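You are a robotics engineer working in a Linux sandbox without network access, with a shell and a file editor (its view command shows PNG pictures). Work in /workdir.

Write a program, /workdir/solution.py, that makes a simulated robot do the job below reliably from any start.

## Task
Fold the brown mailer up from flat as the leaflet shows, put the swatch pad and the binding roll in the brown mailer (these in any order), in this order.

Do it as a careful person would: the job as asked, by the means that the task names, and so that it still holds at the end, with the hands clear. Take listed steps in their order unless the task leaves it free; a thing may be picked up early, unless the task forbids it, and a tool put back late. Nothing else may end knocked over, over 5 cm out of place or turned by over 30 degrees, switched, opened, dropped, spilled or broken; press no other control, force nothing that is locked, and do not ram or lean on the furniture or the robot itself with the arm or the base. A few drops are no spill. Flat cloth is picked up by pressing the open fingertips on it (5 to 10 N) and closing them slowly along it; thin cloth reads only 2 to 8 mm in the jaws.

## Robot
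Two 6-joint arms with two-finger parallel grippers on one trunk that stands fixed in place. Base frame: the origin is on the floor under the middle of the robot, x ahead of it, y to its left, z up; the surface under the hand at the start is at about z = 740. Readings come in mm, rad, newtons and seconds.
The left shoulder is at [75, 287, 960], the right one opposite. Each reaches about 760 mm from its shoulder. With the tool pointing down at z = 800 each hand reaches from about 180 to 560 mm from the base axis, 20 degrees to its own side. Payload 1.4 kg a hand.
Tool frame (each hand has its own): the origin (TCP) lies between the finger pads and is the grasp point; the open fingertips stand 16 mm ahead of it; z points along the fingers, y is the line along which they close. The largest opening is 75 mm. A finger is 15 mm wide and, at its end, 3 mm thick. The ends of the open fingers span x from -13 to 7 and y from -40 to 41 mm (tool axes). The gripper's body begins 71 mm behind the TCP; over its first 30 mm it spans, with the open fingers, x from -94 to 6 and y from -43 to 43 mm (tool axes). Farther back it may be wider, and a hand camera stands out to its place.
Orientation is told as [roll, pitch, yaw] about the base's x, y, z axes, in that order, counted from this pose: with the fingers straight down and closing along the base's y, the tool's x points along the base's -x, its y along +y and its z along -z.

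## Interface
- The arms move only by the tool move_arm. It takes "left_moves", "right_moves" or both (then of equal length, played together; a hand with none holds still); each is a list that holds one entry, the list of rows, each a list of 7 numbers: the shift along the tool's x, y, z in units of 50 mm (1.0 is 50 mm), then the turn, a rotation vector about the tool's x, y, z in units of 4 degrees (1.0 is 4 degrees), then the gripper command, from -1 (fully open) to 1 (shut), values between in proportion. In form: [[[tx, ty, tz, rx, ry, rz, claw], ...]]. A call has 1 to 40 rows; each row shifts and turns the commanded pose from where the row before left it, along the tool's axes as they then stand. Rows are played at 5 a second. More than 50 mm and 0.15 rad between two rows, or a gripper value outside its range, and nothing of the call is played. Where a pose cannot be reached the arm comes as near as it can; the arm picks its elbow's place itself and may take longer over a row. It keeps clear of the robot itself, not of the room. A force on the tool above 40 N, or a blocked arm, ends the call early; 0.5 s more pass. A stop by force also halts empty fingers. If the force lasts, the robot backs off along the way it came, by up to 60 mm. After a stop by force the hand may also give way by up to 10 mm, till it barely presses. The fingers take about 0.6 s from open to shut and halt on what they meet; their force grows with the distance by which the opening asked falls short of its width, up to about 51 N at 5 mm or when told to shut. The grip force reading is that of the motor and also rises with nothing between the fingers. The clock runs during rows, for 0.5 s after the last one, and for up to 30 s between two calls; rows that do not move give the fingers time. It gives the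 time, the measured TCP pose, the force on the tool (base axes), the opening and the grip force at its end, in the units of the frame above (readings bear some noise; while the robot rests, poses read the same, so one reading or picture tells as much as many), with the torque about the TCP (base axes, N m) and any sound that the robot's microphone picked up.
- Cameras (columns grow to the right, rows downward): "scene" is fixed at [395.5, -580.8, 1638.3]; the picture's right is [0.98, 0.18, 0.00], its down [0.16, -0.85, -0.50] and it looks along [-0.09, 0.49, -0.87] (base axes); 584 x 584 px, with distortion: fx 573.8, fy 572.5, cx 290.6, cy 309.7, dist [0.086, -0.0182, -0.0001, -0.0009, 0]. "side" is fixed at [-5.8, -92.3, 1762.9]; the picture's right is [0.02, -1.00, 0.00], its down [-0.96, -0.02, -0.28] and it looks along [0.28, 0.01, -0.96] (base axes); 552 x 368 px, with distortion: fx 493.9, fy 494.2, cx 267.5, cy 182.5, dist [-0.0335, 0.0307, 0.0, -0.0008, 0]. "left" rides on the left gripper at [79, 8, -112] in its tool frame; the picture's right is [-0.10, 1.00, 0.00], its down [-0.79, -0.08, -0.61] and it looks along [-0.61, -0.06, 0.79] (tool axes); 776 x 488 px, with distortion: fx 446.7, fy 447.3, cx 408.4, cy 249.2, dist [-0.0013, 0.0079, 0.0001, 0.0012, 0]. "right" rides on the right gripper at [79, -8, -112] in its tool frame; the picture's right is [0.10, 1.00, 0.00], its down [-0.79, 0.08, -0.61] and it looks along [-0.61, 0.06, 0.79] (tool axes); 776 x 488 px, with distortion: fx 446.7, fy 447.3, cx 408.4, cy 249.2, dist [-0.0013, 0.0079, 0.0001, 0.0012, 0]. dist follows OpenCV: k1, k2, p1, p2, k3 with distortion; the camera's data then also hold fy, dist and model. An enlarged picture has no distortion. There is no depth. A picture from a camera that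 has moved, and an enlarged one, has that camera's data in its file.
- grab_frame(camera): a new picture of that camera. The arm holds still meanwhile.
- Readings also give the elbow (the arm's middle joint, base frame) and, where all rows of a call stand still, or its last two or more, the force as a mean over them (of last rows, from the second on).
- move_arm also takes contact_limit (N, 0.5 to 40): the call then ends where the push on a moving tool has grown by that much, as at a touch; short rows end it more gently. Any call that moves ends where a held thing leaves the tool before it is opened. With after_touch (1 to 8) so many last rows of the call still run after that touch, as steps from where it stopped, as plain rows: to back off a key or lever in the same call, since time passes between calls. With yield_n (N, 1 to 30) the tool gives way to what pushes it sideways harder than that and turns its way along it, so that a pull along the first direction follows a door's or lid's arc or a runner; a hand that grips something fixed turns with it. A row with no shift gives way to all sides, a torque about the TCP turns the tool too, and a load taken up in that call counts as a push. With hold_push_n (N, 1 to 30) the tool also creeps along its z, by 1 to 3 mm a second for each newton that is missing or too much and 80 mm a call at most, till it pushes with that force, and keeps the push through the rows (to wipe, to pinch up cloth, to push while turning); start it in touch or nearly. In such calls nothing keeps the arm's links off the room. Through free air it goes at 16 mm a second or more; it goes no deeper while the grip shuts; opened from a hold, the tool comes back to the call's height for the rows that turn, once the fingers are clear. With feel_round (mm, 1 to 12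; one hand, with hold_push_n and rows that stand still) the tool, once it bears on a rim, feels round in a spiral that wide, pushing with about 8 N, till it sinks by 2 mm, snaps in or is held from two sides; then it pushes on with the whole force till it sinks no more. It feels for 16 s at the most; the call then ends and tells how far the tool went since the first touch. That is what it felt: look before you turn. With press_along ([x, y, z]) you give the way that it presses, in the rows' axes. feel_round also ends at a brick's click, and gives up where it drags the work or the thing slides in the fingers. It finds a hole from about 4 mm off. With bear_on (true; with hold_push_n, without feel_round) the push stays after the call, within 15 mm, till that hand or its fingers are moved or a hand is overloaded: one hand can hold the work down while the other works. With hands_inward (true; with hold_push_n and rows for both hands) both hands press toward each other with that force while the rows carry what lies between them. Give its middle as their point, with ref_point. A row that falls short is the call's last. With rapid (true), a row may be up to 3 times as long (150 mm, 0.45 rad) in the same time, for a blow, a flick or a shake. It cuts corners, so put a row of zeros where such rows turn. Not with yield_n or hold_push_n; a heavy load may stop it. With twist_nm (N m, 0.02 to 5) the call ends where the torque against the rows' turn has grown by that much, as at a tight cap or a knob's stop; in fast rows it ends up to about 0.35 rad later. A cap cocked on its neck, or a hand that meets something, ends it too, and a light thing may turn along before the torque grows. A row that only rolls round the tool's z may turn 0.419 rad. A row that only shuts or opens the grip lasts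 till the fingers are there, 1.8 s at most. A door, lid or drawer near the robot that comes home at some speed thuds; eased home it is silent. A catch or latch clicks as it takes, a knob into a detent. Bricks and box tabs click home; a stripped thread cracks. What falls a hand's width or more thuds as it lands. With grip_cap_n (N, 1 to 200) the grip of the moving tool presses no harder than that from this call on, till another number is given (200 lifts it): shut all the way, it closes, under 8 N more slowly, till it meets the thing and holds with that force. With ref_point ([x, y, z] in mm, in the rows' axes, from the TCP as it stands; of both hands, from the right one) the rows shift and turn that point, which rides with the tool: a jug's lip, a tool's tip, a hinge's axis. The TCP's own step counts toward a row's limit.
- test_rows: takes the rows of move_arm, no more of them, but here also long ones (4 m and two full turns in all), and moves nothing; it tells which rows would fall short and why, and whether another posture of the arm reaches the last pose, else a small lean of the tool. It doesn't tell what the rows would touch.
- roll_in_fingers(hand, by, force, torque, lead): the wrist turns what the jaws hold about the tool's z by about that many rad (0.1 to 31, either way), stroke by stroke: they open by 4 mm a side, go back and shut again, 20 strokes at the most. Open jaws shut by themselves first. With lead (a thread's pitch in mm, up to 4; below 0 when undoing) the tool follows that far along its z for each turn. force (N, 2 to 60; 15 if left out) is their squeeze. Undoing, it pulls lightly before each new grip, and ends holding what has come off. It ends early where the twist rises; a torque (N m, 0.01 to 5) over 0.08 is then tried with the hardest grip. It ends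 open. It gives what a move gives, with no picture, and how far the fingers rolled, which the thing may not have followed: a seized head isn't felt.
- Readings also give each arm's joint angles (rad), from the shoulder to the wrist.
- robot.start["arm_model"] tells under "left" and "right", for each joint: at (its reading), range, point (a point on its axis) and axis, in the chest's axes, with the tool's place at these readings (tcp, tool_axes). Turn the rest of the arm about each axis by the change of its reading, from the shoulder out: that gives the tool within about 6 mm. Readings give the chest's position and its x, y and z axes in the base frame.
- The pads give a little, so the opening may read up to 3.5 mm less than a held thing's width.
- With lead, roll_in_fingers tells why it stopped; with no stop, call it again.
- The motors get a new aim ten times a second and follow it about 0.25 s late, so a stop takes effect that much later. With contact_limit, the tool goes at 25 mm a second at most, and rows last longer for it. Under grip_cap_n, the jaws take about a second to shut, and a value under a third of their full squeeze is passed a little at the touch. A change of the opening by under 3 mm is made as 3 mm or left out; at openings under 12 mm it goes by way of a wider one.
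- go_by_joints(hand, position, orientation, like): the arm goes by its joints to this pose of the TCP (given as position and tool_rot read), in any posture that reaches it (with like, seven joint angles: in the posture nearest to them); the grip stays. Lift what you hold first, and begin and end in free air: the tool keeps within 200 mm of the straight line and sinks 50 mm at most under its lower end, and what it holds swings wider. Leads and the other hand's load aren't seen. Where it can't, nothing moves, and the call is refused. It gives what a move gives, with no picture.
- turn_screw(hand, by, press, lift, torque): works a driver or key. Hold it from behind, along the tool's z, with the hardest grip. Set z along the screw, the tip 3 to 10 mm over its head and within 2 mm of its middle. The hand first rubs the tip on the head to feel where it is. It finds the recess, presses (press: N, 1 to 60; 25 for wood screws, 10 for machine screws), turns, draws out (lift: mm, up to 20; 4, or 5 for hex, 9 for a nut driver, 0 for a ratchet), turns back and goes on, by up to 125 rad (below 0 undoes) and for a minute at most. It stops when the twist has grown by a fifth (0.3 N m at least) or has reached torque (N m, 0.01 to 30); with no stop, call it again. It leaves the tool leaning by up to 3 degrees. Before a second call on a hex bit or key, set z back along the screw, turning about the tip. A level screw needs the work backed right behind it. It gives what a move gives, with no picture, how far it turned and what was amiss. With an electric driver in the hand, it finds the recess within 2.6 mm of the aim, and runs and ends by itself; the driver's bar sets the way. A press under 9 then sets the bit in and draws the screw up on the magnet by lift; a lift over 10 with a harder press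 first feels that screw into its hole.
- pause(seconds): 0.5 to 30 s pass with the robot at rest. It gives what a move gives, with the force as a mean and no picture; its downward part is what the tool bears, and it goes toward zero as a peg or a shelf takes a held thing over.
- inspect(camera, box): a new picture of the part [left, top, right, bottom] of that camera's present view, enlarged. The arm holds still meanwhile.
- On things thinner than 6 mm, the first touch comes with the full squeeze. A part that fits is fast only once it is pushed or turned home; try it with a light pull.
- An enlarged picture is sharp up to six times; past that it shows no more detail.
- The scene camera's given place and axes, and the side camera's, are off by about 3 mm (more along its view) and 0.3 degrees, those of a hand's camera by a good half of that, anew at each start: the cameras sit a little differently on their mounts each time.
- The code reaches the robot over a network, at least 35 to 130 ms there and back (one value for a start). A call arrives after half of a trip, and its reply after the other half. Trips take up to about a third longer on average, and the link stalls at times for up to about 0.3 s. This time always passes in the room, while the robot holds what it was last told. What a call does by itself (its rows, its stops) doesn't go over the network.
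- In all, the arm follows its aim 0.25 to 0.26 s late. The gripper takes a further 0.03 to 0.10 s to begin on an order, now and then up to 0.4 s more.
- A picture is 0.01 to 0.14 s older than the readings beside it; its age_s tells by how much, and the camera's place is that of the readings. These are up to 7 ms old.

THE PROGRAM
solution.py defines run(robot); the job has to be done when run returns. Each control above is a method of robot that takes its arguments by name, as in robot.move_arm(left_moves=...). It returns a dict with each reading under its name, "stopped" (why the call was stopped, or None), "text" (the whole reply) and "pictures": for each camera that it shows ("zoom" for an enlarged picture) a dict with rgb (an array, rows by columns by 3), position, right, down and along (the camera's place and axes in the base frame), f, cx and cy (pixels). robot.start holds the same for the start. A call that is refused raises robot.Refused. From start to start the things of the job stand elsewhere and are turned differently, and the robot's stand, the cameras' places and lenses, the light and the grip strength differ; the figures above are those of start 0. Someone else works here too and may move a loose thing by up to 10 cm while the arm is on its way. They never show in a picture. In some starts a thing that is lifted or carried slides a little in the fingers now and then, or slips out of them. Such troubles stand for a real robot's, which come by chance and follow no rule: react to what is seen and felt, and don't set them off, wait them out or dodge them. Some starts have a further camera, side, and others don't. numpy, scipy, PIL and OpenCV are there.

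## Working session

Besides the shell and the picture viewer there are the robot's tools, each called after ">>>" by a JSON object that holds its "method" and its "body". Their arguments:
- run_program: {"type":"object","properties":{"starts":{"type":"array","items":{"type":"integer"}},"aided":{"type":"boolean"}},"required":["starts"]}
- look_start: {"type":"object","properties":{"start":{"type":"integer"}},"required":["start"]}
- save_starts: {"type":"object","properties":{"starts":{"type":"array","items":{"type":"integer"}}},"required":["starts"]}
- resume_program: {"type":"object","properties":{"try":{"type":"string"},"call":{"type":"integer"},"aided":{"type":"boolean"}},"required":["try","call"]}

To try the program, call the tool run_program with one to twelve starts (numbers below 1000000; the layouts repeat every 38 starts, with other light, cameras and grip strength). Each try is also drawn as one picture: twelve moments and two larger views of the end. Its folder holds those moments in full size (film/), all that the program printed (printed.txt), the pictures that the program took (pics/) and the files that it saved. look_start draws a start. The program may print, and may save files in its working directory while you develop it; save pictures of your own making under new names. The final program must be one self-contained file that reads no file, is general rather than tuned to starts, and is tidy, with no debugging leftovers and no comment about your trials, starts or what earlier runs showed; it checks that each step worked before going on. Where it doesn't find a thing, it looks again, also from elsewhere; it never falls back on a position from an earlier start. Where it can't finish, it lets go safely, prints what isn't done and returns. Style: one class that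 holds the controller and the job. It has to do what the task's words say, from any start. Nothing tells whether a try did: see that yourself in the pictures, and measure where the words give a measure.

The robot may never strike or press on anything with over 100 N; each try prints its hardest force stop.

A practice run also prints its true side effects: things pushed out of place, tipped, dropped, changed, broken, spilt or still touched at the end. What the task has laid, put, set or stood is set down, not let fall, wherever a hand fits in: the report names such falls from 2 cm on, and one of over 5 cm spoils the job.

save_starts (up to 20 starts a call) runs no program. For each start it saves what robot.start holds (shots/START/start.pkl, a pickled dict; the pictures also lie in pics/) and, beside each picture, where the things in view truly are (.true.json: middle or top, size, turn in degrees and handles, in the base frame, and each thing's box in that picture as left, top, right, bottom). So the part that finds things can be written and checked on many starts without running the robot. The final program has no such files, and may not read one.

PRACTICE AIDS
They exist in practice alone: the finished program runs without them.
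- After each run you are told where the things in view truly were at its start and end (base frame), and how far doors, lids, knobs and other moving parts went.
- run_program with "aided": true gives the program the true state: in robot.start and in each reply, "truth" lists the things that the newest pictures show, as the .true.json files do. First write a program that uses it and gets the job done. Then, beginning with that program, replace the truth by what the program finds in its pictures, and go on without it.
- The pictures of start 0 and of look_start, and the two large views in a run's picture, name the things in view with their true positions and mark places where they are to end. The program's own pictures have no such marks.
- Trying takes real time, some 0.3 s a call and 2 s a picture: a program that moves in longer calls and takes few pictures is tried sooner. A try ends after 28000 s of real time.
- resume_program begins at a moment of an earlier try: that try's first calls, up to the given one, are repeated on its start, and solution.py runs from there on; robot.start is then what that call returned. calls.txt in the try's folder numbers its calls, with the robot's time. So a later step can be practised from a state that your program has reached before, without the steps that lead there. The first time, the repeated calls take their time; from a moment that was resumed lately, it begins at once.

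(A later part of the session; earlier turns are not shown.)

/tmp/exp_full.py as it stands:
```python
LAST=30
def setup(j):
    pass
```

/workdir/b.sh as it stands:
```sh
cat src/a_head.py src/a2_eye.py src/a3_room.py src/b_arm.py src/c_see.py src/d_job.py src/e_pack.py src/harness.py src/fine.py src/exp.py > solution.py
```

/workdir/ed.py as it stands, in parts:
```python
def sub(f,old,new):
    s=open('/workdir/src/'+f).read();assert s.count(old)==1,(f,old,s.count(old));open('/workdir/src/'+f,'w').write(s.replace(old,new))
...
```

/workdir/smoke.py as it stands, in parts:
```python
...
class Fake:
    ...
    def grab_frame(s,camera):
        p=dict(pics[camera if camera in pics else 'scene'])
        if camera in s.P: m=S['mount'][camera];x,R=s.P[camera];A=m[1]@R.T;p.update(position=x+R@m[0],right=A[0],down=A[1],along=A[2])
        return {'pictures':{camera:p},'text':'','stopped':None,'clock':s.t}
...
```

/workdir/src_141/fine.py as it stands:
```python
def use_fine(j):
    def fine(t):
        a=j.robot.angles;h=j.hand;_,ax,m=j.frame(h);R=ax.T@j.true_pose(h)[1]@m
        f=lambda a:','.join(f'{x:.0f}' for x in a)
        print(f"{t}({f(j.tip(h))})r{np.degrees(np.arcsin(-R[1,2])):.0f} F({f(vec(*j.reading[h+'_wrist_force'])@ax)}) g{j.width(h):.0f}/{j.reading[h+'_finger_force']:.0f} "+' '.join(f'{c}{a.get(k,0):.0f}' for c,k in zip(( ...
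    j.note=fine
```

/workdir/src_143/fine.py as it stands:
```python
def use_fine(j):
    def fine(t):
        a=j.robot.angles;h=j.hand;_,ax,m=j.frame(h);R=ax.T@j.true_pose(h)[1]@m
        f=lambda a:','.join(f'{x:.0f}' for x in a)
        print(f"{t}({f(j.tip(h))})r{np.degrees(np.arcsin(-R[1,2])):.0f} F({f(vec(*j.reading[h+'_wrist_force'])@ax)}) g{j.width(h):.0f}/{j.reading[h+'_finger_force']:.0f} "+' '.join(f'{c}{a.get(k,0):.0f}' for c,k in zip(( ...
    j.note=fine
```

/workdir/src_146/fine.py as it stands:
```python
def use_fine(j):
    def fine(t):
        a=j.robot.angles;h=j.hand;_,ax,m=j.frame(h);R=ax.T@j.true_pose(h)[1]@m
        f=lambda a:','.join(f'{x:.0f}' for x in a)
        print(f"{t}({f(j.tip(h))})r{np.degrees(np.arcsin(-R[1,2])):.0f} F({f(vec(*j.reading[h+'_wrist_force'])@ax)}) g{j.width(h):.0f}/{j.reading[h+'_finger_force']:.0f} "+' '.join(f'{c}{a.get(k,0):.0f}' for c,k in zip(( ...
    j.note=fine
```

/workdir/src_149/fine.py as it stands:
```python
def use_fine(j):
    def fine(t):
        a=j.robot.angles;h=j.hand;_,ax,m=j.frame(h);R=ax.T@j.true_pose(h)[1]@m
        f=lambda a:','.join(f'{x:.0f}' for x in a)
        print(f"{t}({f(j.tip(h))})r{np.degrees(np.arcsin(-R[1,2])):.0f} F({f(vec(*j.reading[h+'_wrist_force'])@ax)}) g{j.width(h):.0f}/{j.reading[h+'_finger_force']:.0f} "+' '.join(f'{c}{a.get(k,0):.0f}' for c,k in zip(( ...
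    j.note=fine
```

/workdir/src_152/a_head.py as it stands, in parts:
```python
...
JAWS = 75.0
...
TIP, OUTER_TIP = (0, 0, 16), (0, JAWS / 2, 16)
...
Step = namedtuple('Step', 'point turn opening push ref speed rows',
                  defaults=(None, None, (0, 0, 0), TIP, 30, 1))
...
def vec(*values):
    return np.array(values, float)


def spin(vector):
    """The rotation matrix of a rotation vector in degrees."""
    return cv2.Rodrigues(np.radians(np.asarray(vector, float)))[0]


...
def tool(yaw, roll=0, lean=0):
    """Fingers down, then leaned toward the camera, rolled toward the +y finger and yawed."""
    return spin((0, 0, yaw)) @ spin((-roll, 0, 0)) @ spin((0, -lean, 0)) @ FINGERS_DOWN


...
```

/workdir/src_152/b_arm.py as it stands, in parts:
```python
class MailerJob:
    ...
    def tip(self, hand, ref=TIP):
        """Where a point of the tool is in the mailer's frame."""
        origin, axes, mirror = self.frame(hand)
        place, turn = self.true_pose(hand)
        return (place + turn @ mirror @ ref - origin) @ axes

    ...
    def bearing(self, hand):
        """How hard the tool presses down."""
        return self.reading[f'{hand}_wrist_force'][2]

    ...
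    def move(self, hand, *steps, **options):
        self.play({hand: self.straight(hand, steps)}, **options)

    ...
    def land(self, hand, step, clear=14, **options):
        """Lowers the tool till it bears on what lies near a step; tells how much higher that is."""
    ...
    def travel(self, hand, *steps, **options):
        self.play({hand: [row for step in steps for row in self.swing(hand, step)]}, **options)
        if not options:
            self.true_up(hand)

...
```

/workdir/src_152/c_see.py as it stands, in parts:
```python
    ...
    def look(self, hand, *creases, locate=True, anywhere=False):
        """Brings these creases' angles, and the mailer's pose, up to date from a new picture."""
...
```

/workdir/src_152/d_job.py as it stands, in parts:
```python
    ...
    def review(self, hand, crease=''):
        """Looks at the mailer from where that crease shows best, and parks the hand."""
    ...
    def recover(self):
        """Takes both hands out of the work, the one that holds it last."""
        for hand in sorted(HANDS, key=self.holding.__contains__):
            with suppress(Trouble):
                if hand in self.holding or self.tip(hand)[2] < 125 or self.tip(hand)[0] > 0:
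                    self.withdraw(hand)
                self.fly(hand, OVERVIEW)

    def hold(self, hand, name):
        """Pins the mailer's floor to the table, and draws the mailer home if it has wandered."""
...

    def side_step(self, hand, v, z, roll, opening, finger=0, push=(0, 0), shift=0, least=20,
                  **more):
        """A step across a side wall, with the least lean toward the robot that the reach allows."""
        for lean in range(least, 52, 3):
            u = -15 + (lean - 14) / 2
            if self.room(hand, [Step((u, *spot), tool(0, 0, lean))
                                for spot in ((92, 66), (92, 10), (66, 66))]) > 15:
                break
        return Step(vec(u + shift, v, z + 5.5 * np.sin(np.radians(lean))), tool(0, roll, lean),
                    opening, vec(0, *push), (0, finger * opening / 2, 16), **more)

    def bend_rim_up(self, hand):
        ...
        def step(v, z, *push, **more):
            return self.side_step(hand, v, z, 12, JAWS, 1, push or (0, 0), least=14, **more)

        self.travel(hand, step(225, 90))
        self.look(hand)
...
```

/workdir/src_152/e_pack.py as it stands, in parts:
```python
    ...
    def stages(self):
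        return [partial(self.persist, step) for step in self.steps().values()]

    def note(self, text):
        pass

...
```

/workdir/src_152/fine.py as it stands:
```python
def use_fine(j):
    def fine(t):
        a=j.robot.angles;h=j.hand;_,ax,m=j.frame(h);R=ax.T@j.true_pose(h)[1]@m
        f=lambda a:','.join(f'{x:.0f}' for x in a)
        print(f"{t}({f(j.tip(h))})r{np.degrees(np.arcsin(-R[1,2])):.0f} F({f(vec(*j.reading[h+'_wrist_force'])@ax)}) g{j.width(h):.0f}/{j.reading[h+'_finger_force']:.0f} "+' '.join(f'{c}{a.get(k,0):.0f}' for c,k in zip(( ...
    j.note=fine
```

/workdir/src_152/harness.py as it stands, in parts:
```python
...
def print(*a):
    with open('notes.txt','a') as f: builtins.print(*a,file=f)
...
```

>>> {"method": "resume_program", "body": {"try": "155_start3003", "call": 543, "aided": true}}

```text
start 3003: the program ran to its end; ended at 1152 s after 147 calls; force stops 2, the hardest at 40 N; side effects: none; picture: runs/156_start3003/film.png
truly, at the start (base frame, mm): brown mailer middle [464.0, 191.0, 741.0], turned -67.0 degrees; swatch pad middle [602.0, -92.0, 752.0], turned 32.0 degrees; brown mailer inside top [468.0, 192.0, 743.0], turned -67.0 degrees; binding roll middle [468.0, -134.0, 756.0], turned 87.0 degrees; brown mailer front wall middle [379.0, 154.0, 741.0], turned to 0.0 degrees (shut 90.0, open 0.0); brown mailer left front ear middle [329.0, 272.0, 741.0], turned to -0.0 degrees (shut 90.0, open 0.0); brown mailer left outer wall middle [412.0, 312.0, 741.0], turned to 0.0 degrees (shut 90.0, open 0.0); brown mailer left wall top middle [399.0, 342.0, 741.0], turned to 0.0 degrees (shut 90.0, open 0.0); brown mailer left inner wall middle [386.0, 371.0, 741.0], turned to 0.0 degrees (shut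 90.0, open 0.0); brown mailer back wall middle [550.0, 228.0, 741.0], turned to -0.0 degrees (shut 90.0, open 0.0); brown mailer right front ear middle [431.0, 36.0, 741.0], turned to -0.0 degrees (shut 90.0, open 0.0); brown mailer left back ear middle [497.0, 345.0, 741.0], turned to 0.0 degrees (shut 90.0, open 0.0); brown mailer right outer wall middle [517.0, 69.0, 741.0], turned to 0.0 degrees (shut 90.0, open 0.0); tray middle [489.0, -335.0, 767.0], turned -90.0 degrees; brown mailer right wall top middle [530.0, 39.0, 741.0], turned to 0.0 degrees (shut 90.0, open 0.0); brown mailer right back ear middle [600.0, 109.0, 741.0], turned to 0.0 degrees (shut 90.0, open 0.0)
truly, at the end (base frame, mm): brown mailer middle [415.0, 141.0, 741.0], turned -73.0 degrees; swatch pad middle [602.0, -92.0, 752.0], turned 32.0 degrees; brown mailer inside top [419.0, 142.0, 743.0], turned -73.0 degrees; binding roll middle [468.0, -134.0, 756.0], turned 87.0 degrees; brown mailer right lid wing middle [527.0, 57.0, 862.0], turned to -5.1 degrees (shut 90.0, open 0.0); brown mailer left inner wall middle [358.0, 329.0, 742.0], turned to 0.6 degrees (shut 90.0, open 0.0); brown mailer right inner wall middle [472.0, -47.0, 742.0], turned to -0.1 degrees (shut 90.0, open 0.0); brown mailer right front ear middle [408.0, 34.0, 772.0], turned to 89.4 degrees (shut 90.0, open 0.0); brown mailer right wall top middle [463.0, -16.0, 742.0], turned to 0.2 degrees (shut 90.0, open 0.0); brown mailer left lid wing middle [457.0, 273.0, 863.0], turned to 4.6 degrees (shut 90.0, open 0.0); brown mailer left wall top middle [367.0, 299.0, 742.0], turned to 0.5 degrees (shut 90.0, open 0.0); brown mailer left front ear middle [350.0, 225.0, 772.0], turned to 91.5 degrees (shut 90.0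, open 0.0); brown mailer right outer wall middle [454.0, 15.0, 742.0], turned to 0.0 degrees (shut 90.0, open 0.0); brown mailer left outer wall middle [376.0, 268.0, 742.0], turned to 0.1 degrees (shut 90.0, open 0.0); brown mailer right back ear middle [482.0, 57.0, 773.0], turned to 88.9 degrees (shut 90.0, open 0.0); brown mailer left back ear middle [425.0, 246.0, 773.0], turned to 94.8 degrees (shut 90.0, open 0.0)
truly, parts that move: brown mailer front wall turns from 90 (shut) to 0 (open) degrees: 0 at the start, 0 to 143.3 on the way, 84.7 at the end; brown mailer left front ear turns from 90 (shut) to 0 (open) degrees: -0 at the start, -19.8 to 153.3 on the way, 91.5 at the end; brown mailer left outer wall turns from 90 (shut) to 0 (open) degrees: 0 at the start, 0 to 0.8 on the way, 0.1 at the end; brown mailer left wall top turns from 90 (shut) to 0 (open) degrees: 0 at the start, -0.1 to 0.7 on the way, 0.5 at the end; brown mailer left inner wall turns from 90 (shut) to 0 (open) degrees: 0 at the start, -0.1 to 0.8 on the way, 0.6 at the end; brown mailer back wall turns from 90 (shut) to 0 (open) degrees: -0 at the start, -0.2 to 158.6 on the way, 82 at the end; brown mailer right front ear turns from 90 (shut) to 0 (open) degrees: -0 at the start, -19.8 to 152.1 on the way, 89.4 at the end; brown mailer left back ear turns from 90 (shut) to 0 (open) degrees: 0 at the start, -71.2 to 159.3 on the way, 94.8 at the end
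```

```bash
cd /workdir; sed -E 's/ +/ /g' runs/156_start3003/notes.txt | cut -c1-130 | grep -v "slid\|hold:"
```

```text
resumed /workdir/runs/155_start3003/states.pkl 14
== stage 14 at 997.7
[999] look0 n207 a0.96 Lo:-0/0 Lt:0/0: l(-72,220,151) e(-2,0,1) F(1,0,-1) g75/0 front=86 Lfe=92 back=90 Rfe=91 Lbe=95 Rbe=90 Lw=7 
-- variant base
[1002] look1 n22 a1.00 : l(-16,188,101) e(-1,0,2) F(0,0,1) g75/0 
[1010] rim 4.4: l(-16,192,14) e(-1,4,1) F(1,10,10) g75/2 M[-1 -9 1] 
[1011] rim 5.1: l(-16,192,14) e(-1,4,0) F(-1,11,8) g75/2 M[-1 -9 1] 
[1012] lift3 -9: l(-18,179,19) e(-3,-9,2) F(0,-1,-1) g75/0 M[-1 -9 1] 
[1013] lift6 -34: l(-18,155,26) e(-3,-22,6) F(-1,0,0) g75/0 M[-1 -9 1] 
-- variant roll20
[1016] look2 n15 a0.96 : l(-17,190,104) e(-2,0,-1) F(0,0,-2) g75/0 M[-1 -9 1] 
[1024] rim 4.7: l(-17,190,20) e(-2,1,1) F(1,12,6) g75/2 M[-1 -9 1] 
[1025] lift3 -18: l(-19,173,28) e(-4,-17,6) F(0,0,0) g75/0 M[-1 -9 1] 
[1026] lift6 -43: l(-19,148,34) e(-4,-22,9) F(2,1,0) g75/0 M[-1 -9 1] 
-- variant roll28
[1030] look3 n27 a0.81 : l(-16,201,110) e(-1,1,1) F(2,0,-1) g75/0 M[ 0 -1 1] 
[1038] rim 5.1: l(-15,195,23) e(0,4,-1) F(1,13,6) g75/2 M[ 0 -4 1] 
[1039] lift3 -18: l(-20,176,35) e(-5,-16,8) F(1,1,-1) g75/0 M[ 0 -4 1] 
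[1040] lift6 -43: l(-21,151,41) e(-6,-21,11) F(1,1,-1) g75/0 M[ 0 -4 1] 
-- variant soft
[1043] look4 n18 a0.77 : l(-17,187,100) e(-2,-1,0) F(-2,0,-1) g75/0 M[ 0 -4 1] 
[1051] rim 4.5: l(-18,196,14) e(-3,8,0) F(1,15,9) g75/2 M[ 0 -4 1] 
[1052] lift0 6: l(-17,194,14) e(-2,5,0) F(0,9,3) g75/2 M[ 0 -4 1] 
[1053] lift1.5 -8: l(-16,181,19) e(-1,-11,4) F(2,0,-2) g75/0 M[ 0 -4 1] 
[1054] lift3 -33: l(-17,156,23) e(-2,-22,7) F(-1,1,-1) g75/0 M[ 0 -4 1] 
-- variant roll4
[1057] look5 n19 a1.00 : l(-17,187,95) e(-2,-1,1) F(-2,1,-1) g75/0 M[ 0 -4 1] 
[1065] rim 3.8: l(-18,198,9) e(-3,10,2) F(1,14,11) g75/2 back=82 M[ 0 -3 1] 
[1066] rim 4.6: l(-17,198,9) e(-2,10,1) F(0,14,10) g75/3 M[ 0 -3 1] 
[1068] lift3 -12: l(-16,175,14) e(-1,-12,3) F(1,0,0) g75/1 M[ 0 -3 1] 
[1069] lift6 -36: l(-15,152,18) e(0,-21,4) F(1,0,0) g75/0 M[ 0 -3 1] 
-- variant u+20
[1072] look6 n20 a0.94 : l(3,188,100) e(-2,0,1) F(-2,-1,0) g75/0 Lw=5 M[ 0 -3 1] 
[1080] rim 4.3: l(5,197,14) e(0,9,1) F(-1,14,8) g75/2 M[ 0 -3 1] 
[1081] lift3 -18: l(3,171,21) e(-2,-17,5) F(-2,-1,1) g75/0 M[ 0 -3 1] 
[1082] lift6 -44: l(2,145,26) e(-3,-23,6) F(0,0,-1) g75/0 M[ 0 -3 1] 
-- variant lean8
[1085] look7 n23 a0.99 : l(-19,189,99) e(-1,0,1) F(0,1,-1) g75/0 M[ 0 -3 1] 
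[1093] rim 4.1: l(-22,197,13) e(-4,9,1) F(0,13,14) g75/2 M[ 1 -4 1] 
[1095] rim 5.5: l(-23,197,14) e(-5,9,0) F(-1,11,6) g75/2 M[ 1 -4 1] 
[1096] lift3 -16: l(-22,173,21) e(-4,-16,4) F(1,-1,-1) g75/0 M[ 1 -4 1] 
[1096] lift6 -42: l(-20,147,26) e(-2,-23,6) F(2,0,0) g75/0 M[ 1 -4 1] 
-- variant less
[1100] look8 n27 a1.00 : l(-13,193,99) e(-1,0,0) F(3,0,-1) g75/0 
[1108] rim 4.4: l(-17,198,13) e(-2,9,0) F(-1,12,10) g75/2 
[1109] rim 5.0: l(-16,197,14) e(-1,9,0) F(1,11,8) g75/2 
[1110] lift3 -14: l(-16,175,21) e(-1,-13,4) F(0,0,0) g75/0 
[1111] lift6 -34: l(-16,155,24) e(-1,-17,4) F(0,1,0) g75/0 
-- variant base
[1115] look9 n31 a1.00 : l(-16,189,100) e(-1,1,1) F(0,-1,-1) g75/0 
[1123] rim 4.3: l(-16,198,13) e(-1,10,0) F(0,13,10) g75/2 
[1124] rim 4.9: l(-15,198,13) e(0,10,-1) F(1,13,9) g75/2 
[1125] lift3 -12: l(-18,177,21) e(-3,-11,4) F(0,0,-1) g75/0 
[1126] lift6 -37: l(-17,153,26) e(-2,-22,6) F(-1,-1,0) g75/0 
-- variant roll20
[1129] look10 n29 a0.97 : l(-17,193,105) e(-2,1,1) F(1,0,-1) g75/0 M[-3 1 -1] 
[1139] TROUBLE a move ended early (stopped in row 7 (right hand): the force on the tool passed its limit at 40 N (the readings are
[1143] true: l(-71,219,149) e(-1,-1,-1) F(-1,0,-1) g75/0 
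[1150] true: r(-71,220,149) e(-1,0,-1) F(-4,0,0) g50/0 M[-21 -9 -1] 
[1152] look11 n146 a0.95 : l(-54,226,150) e(0,-1,0) F(0,0,0) g75/0 
== stage 15 at 1151.5
```

```bash
cd /workdir && cat > src/exp.py <<'E'
LAST=14
def snap(s,name):
    p=s.robot.grab_frame(camera='left')['pictures']['left']
    cv2.imwrite(f'snap_{name}.png',p['rgb'][:,:,::-1])
    s.note(name)
def experiment(s):
    s.hold('right','left side');s.review('left','left outer')
    hand='left'
    def step(v,z,*push,**more):
        return s.side_step(hand,v,z,12,JAWS,1,push or (0,0),least=14,**more)
    s.travel(hand,step(225,90));s.look(hand)
    table=max(s.land(hand,step(236,0)),-3);snap(s,'a_land')
    s.move(hand,step(236,table,0,-6));snap(s,'b_press')
    s.move(hand,step(225,table,-11,-7,speed=2,rows=3));snap(s,'c_rim')
    s.move(hand,step(225,table,-9,-3,rows=3));snap(s,'d_ease')
    s.move(hand,step(225,table,-9,-1,rows=3));snap(s,'e_ease')
    s.move(hand,step(225,table+1.5,-9,0,rows=3));snap(s,'f_ease')
    s.move(hand,step(240,22,speed=8),step(240,50,speed=10))
def setup(j):
    j.attempt=0
    st=j.stages();st[14]=partial(experiment,j);j.stages=lambda:st
E
sh b.sh
```

```text
(no output)
```

>>> {"method": "resume_program", "body": {"try": "155_start3003", "call": 543, "aided": true}}

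```text
start 3003: the program ran to its end; ended at 1017 s after 23 calls; force stops 0; side effects: mailer is still touched; picture: runs/157_start3003/film.png
truly, at the start (base frame, mm): brown mailer middle [464.0, 191.0, 741.0], turned -67.0 degrees; swatch pad middle [602.0, -92.0, 752.0], turned 32.0 degrees; brown mailer inside top [468.0, 192.0, 743.0], turned -67.0 degrees; binding roll middle [468.0, -134.0, 756.0], turned 87.0 degrees; brown mailer front wall middle [379.0, 154.0, 741.0], turned to 0.0 degrees (shut 90.0, open 0.0); brown mailer left front ear middle [329.0, 272.0, 741.0], turned to -0.0 degrees (shut 90.0, open 0.0); brown mailer left outer wall middle [412.0, 312.0, 741.0], turned to 0.0 degrees (shut 90.0, open 0.0); brown mailer left wall top middle [399.0, 342.0, 741.0], turned to 0.0 degrees (shut 90.0, open 0.0); brown mailer left inner wall middle [386.0, 371.0, 741.0], turned to 0.0 degrees (shut 90.0, open 0.0); brown mailer back wall middle [550.0, 228.0, 741.0], turned to -0.0 degrees (shut 90.0, open 0.0); brown mailer right front ear middle [431.0, 36.0, 741.0], turned to -0.0 degrees (shut 90.0, open 0.0); brown mailer left back ear middle [497.0, 345.0, 741.0], turned to 0.0 degrees (shut 90.0, open 0.0); brown mailer right outer wall middle [517.0, 69.0, 741.0], turned to 0.0 degrees (shut 90.0, open 0.0); tray middle [489.0, -335.0, 767.0], turned -90.0 degrees; brown mailer right wall top middle [530.0, 39.0, 741.0], turned to 0.0 degrees (shut 90.0, open 0.0); brown mailer right back ear middle [600.0, 109.0, 741.0], turned to 0.0 degrees (shut 90.0, open 0.0)
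truly, at the end (base frame, mm): brown mailer middle [426.0, 160.0, 741.0], turned -74.0 degrees; swatch pad middle [602.0, -92.0, 752.0], turned 32.0 degrees; binding roll middle [468.0, -134.0, 756.0], turned 87.0 degrees; brown mailer right back ear middle [488.0, 73.0, 769.0], turned to 89.2 degrees (shut 90.0, open 0.0); brown mailer left inner wall middle [371.0, 348.0, 743.0], turned to 0.6 degrees (shut 90.0, open 0.0); brown mailer right front ear middle [418.0, 53.0, 771.0], turned to 90.3 degrees (shut 90.0, open 0.0); brown mailer back wall middle [488.0, 177.0, 771.0], turned to 89.6 degrees (shut 90.0, open 0.0); brown mailer front wall middle [363.0, 141.0, 770.0], turned to 85.8 degrees (shut 90.0, open 0.0); brown mailer left wall top middle [380.0, 318.0, 742.0], turned to 0.5 degrees (shut 90.0, open 0.0); brown mailer right outer wall middle [463.0, 32.0, 742.0], turned to 0.3 degrees (shut 90.0, open 0.0); brown mailer left outer wall middle [389.0, 287.0, 742.0], turned to 0.5 degrees (shut 90.0, open 0.0); brown mailer left front ear middle [362.0, 244.0, 771.0], turned to 91.5 degrees (shut 90.0, open 0.0); brown mailer right wall top middle [472.0, 1.0, 742.0], turned to 0.4 degrees (shut 90.0, open 0.0); brown mailer lid middle [487.0, 177.0, 862.0], turned to 1.5 degrees (shut 90.0, open 0.0); brown mailer left back ear middle [433.0, 263.0, 769.0], turned to 95.0 degrees (shut 90.0, open 0.0); brown mailer left lid wing middle [453.0, 285.0, 864.0], turned to 6.5 degrees (shut 90.0, open 0.0)
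truly, parts that move: brown mailer front wall turns from 90 (shut) to 0 (open) degrees: 0 at the start, 0 to 85.9 on the way, 85.8 at the end; brown mailer left front ear turns from 90 (shut) to 0 (open) degrees: -0 at the start, -0 to 91.7 on the way, 91.5 at the end; brown mailer left outer wall turns from 90 (shut) to 0 (open) degrees: 0 at the start, 0 to 0.5 on the way, 0.5 at the end; brown mailer left wall top turns from 90 (shut) to 0 (open) degrees: 0 at the start, 0 to 0.5 on the way, 0.5 at the end; brown mailer left inner wall turns from 90 (shut) to 0 (open) degrees: 0 at the start, -0.1 to 0.6 on the way, 0.6 at the end; brown mailer back wall turns from 90 (shut) to 0 (open) degrees: -0 at the start, -0 to 89.6 on the way, 89.6 at the end; brown mailer right front ear turns from 90 (shut) to 0 (open) degrees: -0 at the start, -0 to 90.7 on the way, 90.3 at the end; brown mailer left back ear turns from 90 (shut) to 0 (open) degrees: 0 at the start, 0 to 95.2 on the way, 95 at the end
```

```bash
cd /workdir; sed -E 's/ +/ /g' runs/157_start3003/notes.txt | cut -c1-130; python3 - <<'E'
import cv2,glob,numpy as np
fs=sorted(glob.glob('/workdir/runs/157_start3003/snap_*.png'));print(fs)
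im=[cv2.resize(cv2.imread(f)[180:400,440:740],None,fx=1.7,fy=1.7) for f in fs]
cv2.imwrite('/tmp/m.png',np.vstack([np.hstack(im[:3]),np.hstack(im[3:6])]))
E
```

```text
resumed /workdir/runs/156_start3003/states.pkl 14
== stage 14 at 997.7
[999] look0 n141 a0.95 Lo:3/0 Lt:-0/0: l(-71,221,151) e(-2,0,1) F(1,0,-1) g75/0 front=86 Lfe=92 back=90 Rfe=91 Lbe=95 Rbe=90 Lw=7 
[1002] look1 n21 a1.00 : l(-17,188,101) e(-2,0,2) F(-1,0,0) g75/0 M[-2 1 0] 
[1008] a_land: l(-17,199,14) e(-2,0,3) F(-3,-1,10) g74/0 M[-2 1 0] 
[1009] b_press: l(-14,200,15) e(1,0,1) F(2,0,7) g74/0 M[-2 1 0] 
[1011] c_rim: l(-16,193,14) e(-1,5,1) F(2,11,10) g75/2 M[-1 -8 0] 
[1012] d_ease: l(-16,190,14) e(-1,2,0) F(1,10,4) g75/2 M[-1 -8 0] 
[1013] e_ease: l(-17,191,14) e(-2,2,0) F(-2,7,2) g75/2 M[-1 -8 0] 
[1015] f_ease: l(-17,191,14) e(-2,2,-1) F(-1,9,-1) g75/2 M[-1 -8 0] 
== stage 15 at 1016.7
['/workdir/runs/157_start3003/snap_a_land.png', '/workdir/runs/157_start3003/snap_b_press.png', '/workdir/runs/157_start3003/snap_c_rim.png', '/workdir/runs/157_start3003/snap_d_ease.png', '/workdir/runs/157_start3003/snap_e_ease.png', '/workdir/runs/157_start3003/snap_f_ease.png']
```

View /workdir/runs/157_start3003/snap_c_rim.png

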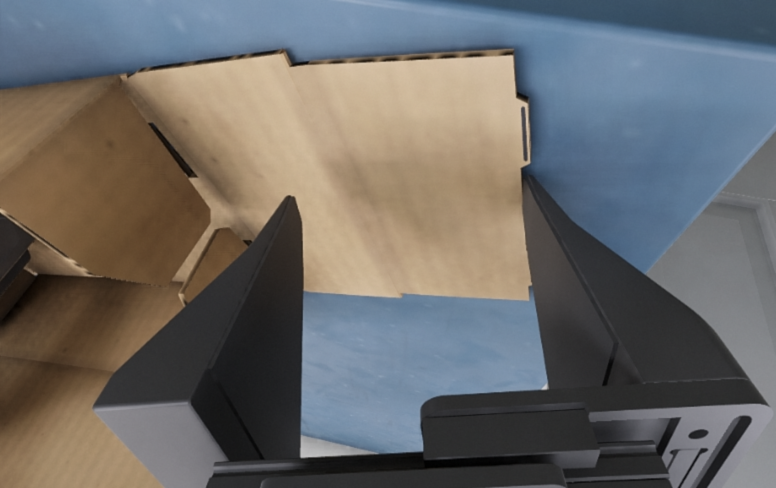

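View /tmp/m.png

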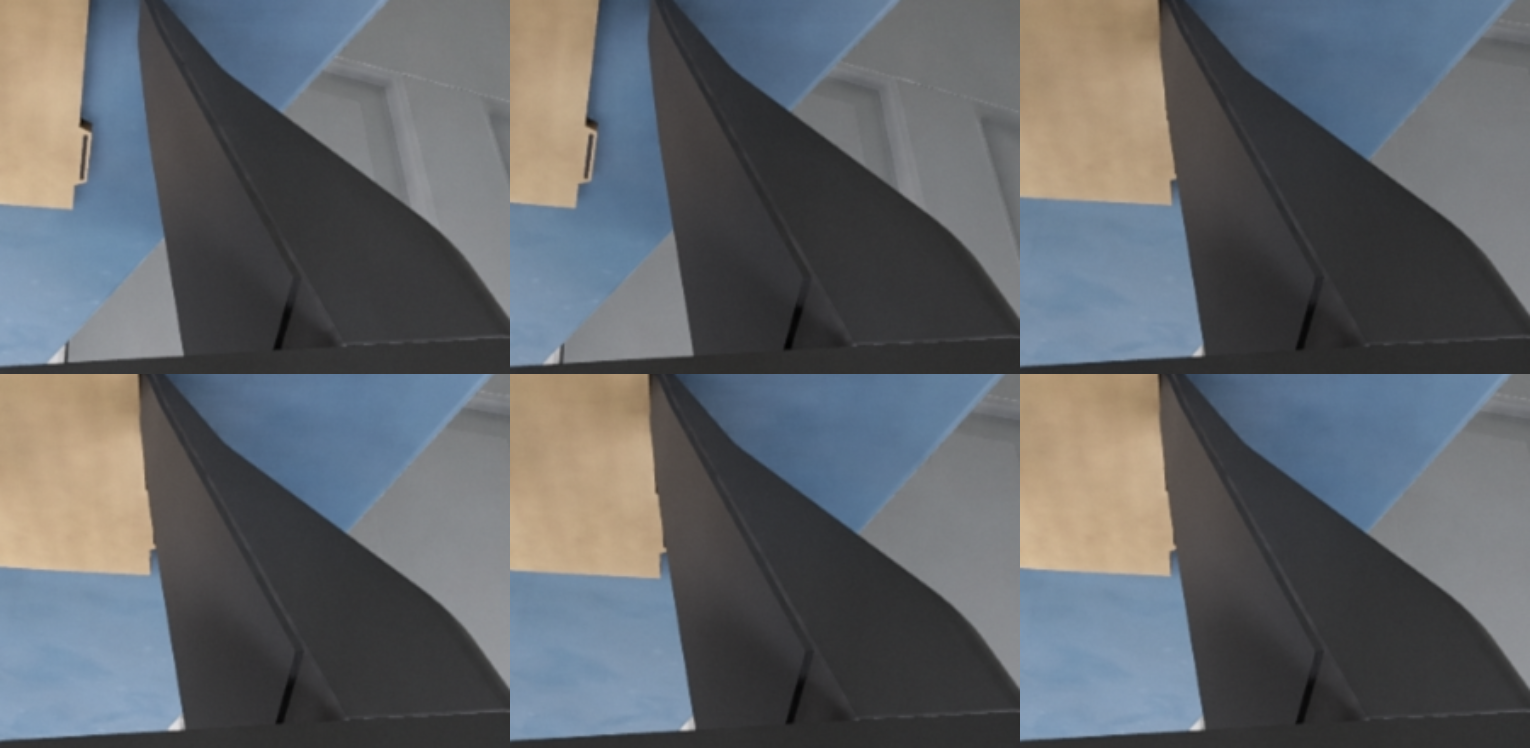

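```bash
cd /workdir && cat > src/exp.py <<'E'
LAST=14
def trial(s,name,roll=12,u=0,least=14,lifts=((3,0),(6,0),(12,0),(22,0)),extra=0,yaw=0,lean=None):
    hand='left'
    def step(v,z,*push,**more):
        st=s.side_step(hand,v,z,roll,JAWS,1,push or (0,0),shift=u,least=least,**more)
        return st._replace(turn=spin((0,0,yaw))@(st.turn if lean is None else tool(0,roll,lean)))
    print('-- variant',name,step(225,0).turn.round(2).tolist())
    s.hold('right','left side')
    s.travel(hand,step(225,90));s.look(hand)
    table=max(s.land(hand,step(236,0)),-3)
    s.move(hand,step(236,table,0,-6))
    for _ in range(4):
        s.move(hand,step(225,table,-11-extra,-7,speed=2,rows=3));s.note(f'rim {table:.1f}')
        if abs(s.bearing(hand)-7)<3: break
        table+=(s.bearing(hand)-7)/5
    shift=0
    for z,down in lifts:
        v,force=163+np.sqrt(62**2-z**2),max(9-z/16,6.5)+extra
        s.move(hand,step(v+shift,table+z,-force,-down,rows=2))
        ahead=s.tip(hand,OUTER_TIP)[1]-v
        s.note(f'lift{z} {ahead:.0f}')
        if ahead<shift-2.1*force: break
        if z<20: shift=np.clip(ahead-2,-20,8)
    s.move(hand,step(240,22,speed=8),step(240,50,speed=10))
def experiment(s):
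    s.hold('right','left side');s.review('left','left outer')
    for name,k in [('yaw+8',dict(yaw=8)),('yaw-8',dict(yaw=-8)),('yaw+15',dict(yaw=15)),('yaw-15',dict(yaw=-15)),('lean2',dict(lean=2)),('yaw+4',dict(yaw=4)),('yaw-4',dict(yaw=-4))]:
        try: trial(s,name,**k)
        except Trouble as t:
            s.note(f'TROUBLE {t}');s.recover();s.review('left')
def setup(j):
    j.attempt=0
    st=j.stages();st[14]=partial(experiment,j);j.stages=lambda:st
E
sh b.sh
```

```text
(no output)
```

>>> {"method": "resume_program", "body": {"try": "155_start3003", "call": 543, "aided": true}}

```text
start 3003: the program ran to its end; ended at 1118 s after 114 calls; force stops 0; side effects: mailer is still touched; picture: runs/158_start3003/film.png
truly, at the start (base frame, mm): brown mailer middle [464.0, 191.0, 741.0], turned -67.0 degrees; swatch pad middle [602.0, -92.0, 752.0], turned 32.0 degrees; brown mailer inside top [468.0, 192.0, 743.0], turned -67.0 degrees; binding roll middle [468.0, -134.0, 756.0], turned 87.0 degrees; brown mailer front wall middle [379.0, 154.0, 741.0], turned to 0.0 degrees (shut 90.0, open 0.0); brown mailer left front ear middle [329.0, 272.0, 741.0], turned to -0.0 degrees (shut 90.0, open 0.0); brown mailer left outer wall middle [412.0, 312.0, 741.0], turned to 0.0 degrees (shut 90.0, open 0.0); brown mailer left wall top middle [399.0, 342.0, 741.0], turned to 0.0 degrees (shut 90.0, open 0.0); brown mailer left inner wall middle [386.0, 371.0, 741.0], turned to 0.0 degrees (shut 90.0, open 0.0); brown mailer back wall middle [550.0, 228.0, 741.0], turned to -0.0 degrees (shut 90.0, open 0.0); brown mailer right front ear middle [431.0, 36.0, 741.0], turned to -0.0 degrees (shut 90.0, open 0.0); brown mailer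 left back ear middle [497.0, 345.0, 741.0], turned to 0.0 degrees (shut 90.0, open 0.0); brown mailer right outer wall middle [517.0, 69.0, 741.0], turned to 0.0 degrees (shut 90.0, open 0.0); tray middle [489.0, -335.0, 767.0], turned -90.0 degrees; brown mailer right wall top middle [530.0, 39.0, 741.0], turned to 0.0 degrees (shut 90.0, open 0.0); brown mailer right back ear middle [600.0, 109.0, 741.0], turned to 0.0 degrees (shut 90.0, open 0.0)
truly, at the end (base frame, mm): brown mailer middle [426.0, 162.0, 741.0], turned -74.0 degrees; swatch pad middle [602.0, -92.0, 752.0], turned 32.0 degrees; brown mailer inside top [430.0, 163.0, 743.0], turned -74.0 degrees; binding roll middle [468.0, -134.0, 756.0], turned 87.0 degrees; brown mailer right back ear middle [489.0, 75.0, 771.0], turned to 89.2 degrees (shut 90.0, open 0.0); brown mailer right front ear middle [416.0, 56.0, 772.0], turned to 90.4 degrees (shut 90.0, open 0.0); brown mailer left inner wall middle [374.0, 351.0, 742.0], turned to 0.0 degrees (shut 90.0, open 0.0); brown mailer back wall middle [490.0, 179.0, 771.0], turned to 86.6 degrees (shut 90.0, open 0.0); brown mailer left wall top middle [382.0, 321.0, 742.0], turned to -0.0 degrees (shut 90.0, open 0.0); brown mailer front wall middle [362.0, 144.0, 770.0], turned to 84.0 degrees (shut 90.0, open 0.0); brown mailer right outer wall middle [462.0, 34.0, 742.0], turned to 0.3 degrees (shut 90.0, open 0.0); brown mailer left outer wall middle [391.0, 290.0, 741.0], turned to 0.0 degrees (shut 90.0, open 0.0); brown mailer left front ear middle [363.0, 247.0, 772.0], turned to 91.7 degrees (shut 90.0, open 0.0); brown mailer right wall top middle [470.0, 3.0, 742.0], turned to 0.4 degrees (shut 90.0, open 0.0); brown mailer left back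 ear middle [436.0, 266.0, 771.0], turned to 95.0 degrees (shut 90.0, open 0.0); brown mailer lid middle [495.0, 181.0, 862.0], turned to -0.0 degrees (shut 90.0, open 0.0)
truly, parts that move: brown mailer front wall turns from 90 (shut) to 0 (open) degrees: 0 at the start, 0 to 85.9 on the way, 84 at the end; brown mailer left front ear turns from 90 (shut) to 0 (open) degrees: -0 at the start, -0 to 97.4 on the way, 91.7 at the end; brown mailer left outer wall turns from 90 (shut) to 0 (open) degrees: 0 at the start, 0 to 4 on the way, 0 at the end; brown mailer left wall top turns from 90 (shut) to 0 (open) degrees: 0 at the start, -0.2 to 8.1 on the way, -0 at the end; brown mailer left inner wall turns from 90 (shut) to 0 (open) degrees: 0 at the start, -0.2 to 7.9 on the way, 0 at the end; brown mailer back wall turns from 90 (shut) to 0 (open) degrees: -0 at the start, -0 to 89.6 on the way, 86.6 at the end; brown mailer right front ear turns from 90 (shut) to 0 (open) degrees: -0 at the start, -0 to 90.7 on the way, 90.4 at the end; brown mailer left back ear turns from 90 (shut) to 0 (open) degrees: 0 at the start, 0 to 95.2 on the way, 95 at the end
```

```bash
cd /workdir; sed -E 's/ +/ /g' runs/158_start3003/notes.txt | cut -c1-130 | grep -v "slid\|hold:"
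```

```text
resumed /workdir/runs/157_start3003/states.pkl 14
== stage 14 at 997.7
[999] look0 n141 a0.95 Lo:3/0 Lt:-0/0: l(-71,221,151) e(-2,0,1) F(1,0,-1) g75/0 front=86 Lfe=92 back=90 Rfe=91 Lbe=95 Rbe=90 Lw=7 
-- variant yaw+8 [[-0.95, -0.14, 0.27], [-0.18, 0.97, -0.17], [-0.24, -0.21, -0.95]]
[1003] look1 n18 a0.85 : l(-12,189,100) e(-2,0,1) F(2,0,-1) g75/0 M[-2 1 0] 
[1011] rim 4.3: l(-15,200,13) e(-5,12,0) F(-3,14,12) g75/3 M[-2 1 0] 
[1012] rim 5.3: l(-15,200,13) e(-5,12,-1) F(-2,14,7) g75/2 
[1014] lift3 8: l(-16,197,15) e(-6,8,-2) F(-3,9,-1) g75/2 
[1014] lift6 8: l(-16,196,19) e(-6,1,-1) F(0,7,-1) g75/2 Lo=2 
[1015] lift12 7: l(-16,195,26) e(-6,1,0) F(0,7,0) g75/2 Lt=4 Li=3 
[1016] lift22 7: l(-16,192,35) e(-6,2,-1) F(-1,7,1) g75/2 Lt=8 Li=8 
-- variant yaw-8 [[-0.97, 0.14, 0.21], [0.09, 0.97, -0.23], [-0.24, -0.21, -0.95]]
[1019] look2 n44 a1.00 : l(-22,192,99) e(-2,1,0) F(0,0,-1) g75/0 Lo=0 Lt=0 Li=0 
[1028] rim 4.0: l(-25,202,13) e(-5,14,0) F(-1,16,13) g75/3 
[1029] rim 5.3: l(-25,203,13) e(-5,14,-1) F(0,15,12) g75/2 
[1030] rim 6.2: l(-25,203,13) e(-5,14,-2) F(-1,14,8) g75/2 
[1031] lift3 -17: l(-24,172,23) e(-4,-16,4) F(0,0,-2) g75/0 
[1032] lift6 -43: l(-23,147,28) e(-3,-22,6) F(1,0,0) g75/0 Lfe=97 
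-- variant yaw+15 [[-0.92, -0.25, 0.29], [-0.3, 0.94, -0.13], [-0.24, -0.21, -0.95]]
[1036] look3 n22 a0.91 : l(-7,191,99) e(-1,1,0) F(0,0,-1) g75/0 Lfe=92 
[1044] rim 4.1: l(-8,201,13) e(-3,11,0) F(-2,15,12) g75/2 
[1045] rim 5.2: l(-8,201,13) e(-3,11,-1) F(0,13,9) g75/3 
[1046] lift3 7: l(-10,197,16) e(-5,7,-2) F(-1,7,-2) g75/2 
[1047] lift6 7: l(-10,197,20) e(-4,2,-1) F(1,7,0) g75/2 Lo=2 
[1048] lift12 7: l(-10,196,25) e(-5,2,-1) F(1,8,-1) g75/2 Lt=3 Li=3 
[1049] lift22 7: l(-10,192,36) e(-5,2,0) F(-1,7,0) g75/2 Lo=4 Lt=8 Li=7 
-- variant yaw-15 [[-0.95, 0.25, 0.18], [0.2, 0.94, -0.26], [-0.24, -0.21, -0.95]]
[1053] look4 n99 a0.98 : l(-25,193,99) e(0,1,0) F(2,0,0) g75/0 Lo=0 Lt=0 Li=0 
[1061] rim 4.2: l(-30,205,13) e(-6,15,0) F(0,15,16) g75/2 
[1062] rim 5.9: l(-30,205,13) e(-6,15,-2) F(-2,14,12) g75/2 
[1063] rim 6.9: l(-30,205,13) e(-5,15,-3) F(1,13,7) g75/2 
[1064] lift3 -17: l(-28,173,23) e(-4,-17,4) F(-1,0,1) g75/0 
[1065] lift6 -42: l(-26,148,27) e(-2,-22,5) F(1,0,0) g75/0 Lfe=97 
-- variant lean2 [[-1.0, 0.0, 0.03], [-0.01, 0.98, -0.21], [-0.03, -0.21, -0.98]]
[1069] look5 n17 a0.93 : l(-16,190,100) e(-1,1,1) F(0,0,-1) g75/0 Lfe=92 
[1078] rim 2.5: l(-20,203,13) e(-5,14,1) F(1,18,17) g75/2 
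[1079] rim 4.5: l(-20,201,13) e(-5,13,-1) F(0,13,5) g75/1 
[1080] lift3 10: l(-19,198,14) e(-4,9,-2) F(3,10,-5) g75/1 
[1081] lift6 10: l(-19,198,19) e(-4,2,-1) F(-1,8,-1) g75/2 Lo=2 back=88 lid=-0 
[1082] lift12 9: l(-19,197,26) e(-4,2,0) F(0,8,0) g75/2 Lt=4 Li=3 
[1083] lift22 9: l(-19,194,36) e(-4,2,0) F(-1,6,0) g75/2 Lo=4 Lt=7 Li=7 
-- variant yaw+4 [[-0.96, -0.07, 0.26], [-0.12, 0.98, -0.18], [-0.24, -0.21, -0.95]]
[1086] look6 n12 a0.85 : l(-14,189,99) e(-2,1,0) F(2,0,0) g75/0 Lo=0 Lt=0 Li=0 
[1094] rim 4.1: l(-16,199,13) e(-3,11,0) F(-3,13,13) g75/2 
[1095] rim 5.4: l(-15,199,13) e(-3,11,-1) F(-3,12,12) g75/2 
[1096] rim 6.4: l(-15,199,14) e(-3,11,-2) F(0,13,8) g75/3 
[1098] lift3 8: l(-18,196,17) e(-5,8,-2) F(0,10,-1) g75/3 
[1098] lift6 8: l(-17,196,21) e(-5,2,-1) F(-1,8,-1) g75/2 Lo=2 Lt=2 Li=2 
[1099] lift12 8: l(-17,195,28) e(-5,1,0) F(1,7,0) g75/2 Lt=4 Li=4 
[1100] lift22 7: l(-17,191,37) e(-5,1,-1) F(-1,8,-1) g75/3 Lo=4 Lt=8 Li=7 
-- variant yaw-4 [[-0.97, 0.07, 0.23], [0.02, 0.98, -0.22], [-0.24, -0.21, -0.95]]
[1103] look7 n29 a1.00 : l(-19,191,99) e(-1,1,0) F(0,0,-1) g75/0 Lo=0 Lt=0 Li=0 
[1112] rim 4.3: l(-16,201,13) e(2,13,0) F(1,14,10) g75/2 
[1113] rim 5.0: l(-14,202,13) e(3,13,-1) F(1,14,10) g75/2 
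[1114] rim 5.6: l(-14,202,13) e(3,13,-2) F(1,13,8) g75/2 
[1115] lift3 -18: l(-19,171,22) e(-1,-17,4) F(1,1,-1) g75/0 
[1116] lift6 -43: l(-20,146,27) e(-2,-22,7) F(-1,1,-1) g75/0 front=84 Lfe=97 
== stage 15 at 1118.1
```

```bash
cd /workdir && cp /tmp/exp_full.py src/exp.py && cat > e160.py <<'E'
from ed import *
sub('d_job.py','''shift=0, least=20,
                  **more):''','''shift=0, least=20,
                  yaw=0, **more):''')
sub('d_job.py','''        return Step(vec(u + shift, v, z + 5.5 * np.sin(np.radians(lean))), tool(0, roll, lean),
''','''        return Step(vec(u + shift, v, z + 5.5 * np.sin(np.radians(lean))), tool(yaw, roll, lean),
''')
sub('d_job.py','''            return self.side_step(hand, v, z, 12, JAWS, 1, push or (0, 0), least=14, **more)

        self.travel(hand, step(225, 90))''','''            """The yaw makes the fingertip's lower corner lead, so that it bites into the rim."""
            return self.side_step(hand, v, z, 12, JAWS, 1, push or (0, 0), least=14, yaw=8, **more)

        self.travel(hand, step(225, 90))''')
E
python3 e160.py && sh b.sh && diff -r src src_152
```

```text
diff -r src/d_job.py src_152/d_job.py
364c364
<                   yaw=0, **more):
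---
>                   **more):
371c371
<         return Step(vec(u + shift, v, z + 5.5 * np.sin(np.radians(lean))), tool(yaw, roll, lean),
---
>         return Step(vec(u + shift, v, z + 5.5 * np.sin(np.radians(lean))), tool(0, roll, lean),
377,378c377
<             """The yaw makes the fingertip's lower corner lead, so that it bites into the rim."""
<             return self.side_step(hand, v, z, 12, JAWS, 1, push or (0, 0), least=14, yaw=8, **more)
---
>             return self.side_step(hand, v, z, 12, JAWS, 1, push or (0, 0), least=14, **more)
```

>>> {"method": "resume_program", "body": {"try": "155_start3003", "call": 543, "aided": true}}

```text
start 3003: the program ran to its end; ended at 1588 s after 424 calls; force stops 1, the hardest at 40 N; side effects: none; picture: runs/159_start3003/film.png
truly, at the start (base frame, mm): brown mailer middle [464.0, 191.0, 741.0], turned -67.0 degrees; swatch pad middle [602.0, -92.0, 752.0], turned 32.0 degrees; brown mailer inside top [468.0, 192.0, 743.0], turned -67.0 degrees; binding roll middle [468.0, -134.0, 756.0], turned 87.0 degrees; brown mailer front wall middle [379.0, 154.0, 741.0], turned to 0.0 degrees (shut 90.0, open 0.0); brown mailer left front ear middle [329.0, 272.0, 741.0], turned to -0.0 degrees (shut 90.0, open 0.0); brown mailer left outer wall middle [412.0, 312.0, 741.0], turned to 0.0 degrees (shut 90.0, open 0.0); brown mailer left wall top middle [399.0, 342.0, 741.0], turned to 0.0 degrees (shut 90.0, open 0.0); brown mailer left inner wall middle [386.0, 371.0, 741.0], turned to 0.0 degrees (shut 90.0, open 0.0); brown mailer back wall middle [550.0, 228.0, 741.0], turned to -0.0 degrees (shut 90.0, open 0.0); brown mailer right front ear middle [431.0, 36.0, 741.0], turned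 to -0.0 degrees (shut 90.0, open 0.0); brown mailer left back ear middle [497.0, 345.0, 741.0], turned to 0.0 degrees (shut 90.0, open 0.0); brown mailer right outer wall middle [517.0, 69.0, 741.0], turned to 0.0 degrees (shut 90.0, open 0.0); tray middle [489.0, -335.0, 767.0], turned -90.0 degrees; brown mailer right wall top middle [530.0, 39.0, 741.0], turned to 0.0 degrees (shut 90.0, open 0.0); brown mailer right back ear middle [600.0, 109.0, 741.0], turned to 0.0 degrees (shut 90.0, open 0.0)
truly, at the end (base frame, mm): brown mailer middle [444.0, 135.0, 741.0], turned -74.0 degrees; swatch pad middle [451.0, 104.0, 755.0], turned 17.0 degrees; brown mailer inside top [448.0, 136.0, 743.0], turned -74.0 degrees; binding roll middle [429.0, 171.0, 759.0], turned -107.0 degrees; brown mailer right wall top middle [472.0, 38.0, 800.0], turned to 81.9 degrees (shut 90.0, open 0.0); brown mailer right lid wing middle [540.0, 44.0, 864.0], turned to -5.7 degrees (shut 90.0, open 0.0); brown mailer right outer wall middle [473.0, 35.0, 771.0], turned to 89.6 degrees (shut 90.0, open 0.0); brown mailer right inner wall middle [471.0, 42.0, 772.0], turned to 97.3 degrees (shut 90.0, open 0.0); brown mailer right back ear middle [506.0, 48.0, 770.0], turned to 89.6 degrees (shut 90.0, open 0.0); brown mailer lid middle [507.0, 153.0, 862.0], turned to -0.3 degrees (shut 90.0, open 0.0); brown mailer front wall middle [383.0, 117.0, 770.0], turned to 89.4 degrees (shut 90.0, open 0.0); brown mailer tuck flap middle [509.0, 153.0, 950.0], turned to 0.0 degrees (shut 90.0, open 0.0); brown mailer left lid wing middle [475.0, 261.0, 864.0], turned to 5.4 degrees (shut 90.0, open 0.0); brown mailer left wall top middle [417.0, 231.0, 800.0], turned to 81.2 degrees (shut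 90.0, open 0.0); brown mailer back wall middle [506.0, 152.0, 771.0], turned to 89.5 degrees (shut 90.0, open 0.0); brown mailer left front ear middle [383.0, 221.0, 770.0], turned to 89.6 degrees (shut 90.0, open 0.0)
truly, parts that move: brown mailer front wall turns from 90 (shut) to 0 (open) degrees: 0 at the start, 0 to 89.4 on the way, 89.4 at the end; brown mailer left front ear turns from 90 (shut) to 0 (open) degrees: -0 at the start, -0 to 101.4 on the way, 89.6 at the end; brown mailer left outer wall turns from 90 (shut) to 0 (open) degrees: 0 at the start, -0.1 to 91.3 on the way, 89.6 at the end; brown mailer left wall top turns from 90 (shut) to 0 (open) degrees: 0 at the start, -0.8 to 98.1 on the way, 81.2 at the end; brown mailer left inner wall turns from 90 (shut) to 0 (open) degrees: 0 at the start, -0.9 to 110.8 on the way, 98 at the end; brown mailer back wall turns from 90 (shut) to 0 (open) degrees: -0 at the start, -0 to 89.6 on the way, 89.5 at the end; brown mailer right front ear turns from 90 (shut) to 0 (open) degrees: -0 at the start, -0 to 101.6 on the way, 89.6 at the end; brown mailer left back ear turns from 90 (shut) to 0 (open) degrees: 0 at the start, 0 to 116.3 on the way, 89.6 at the end
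```

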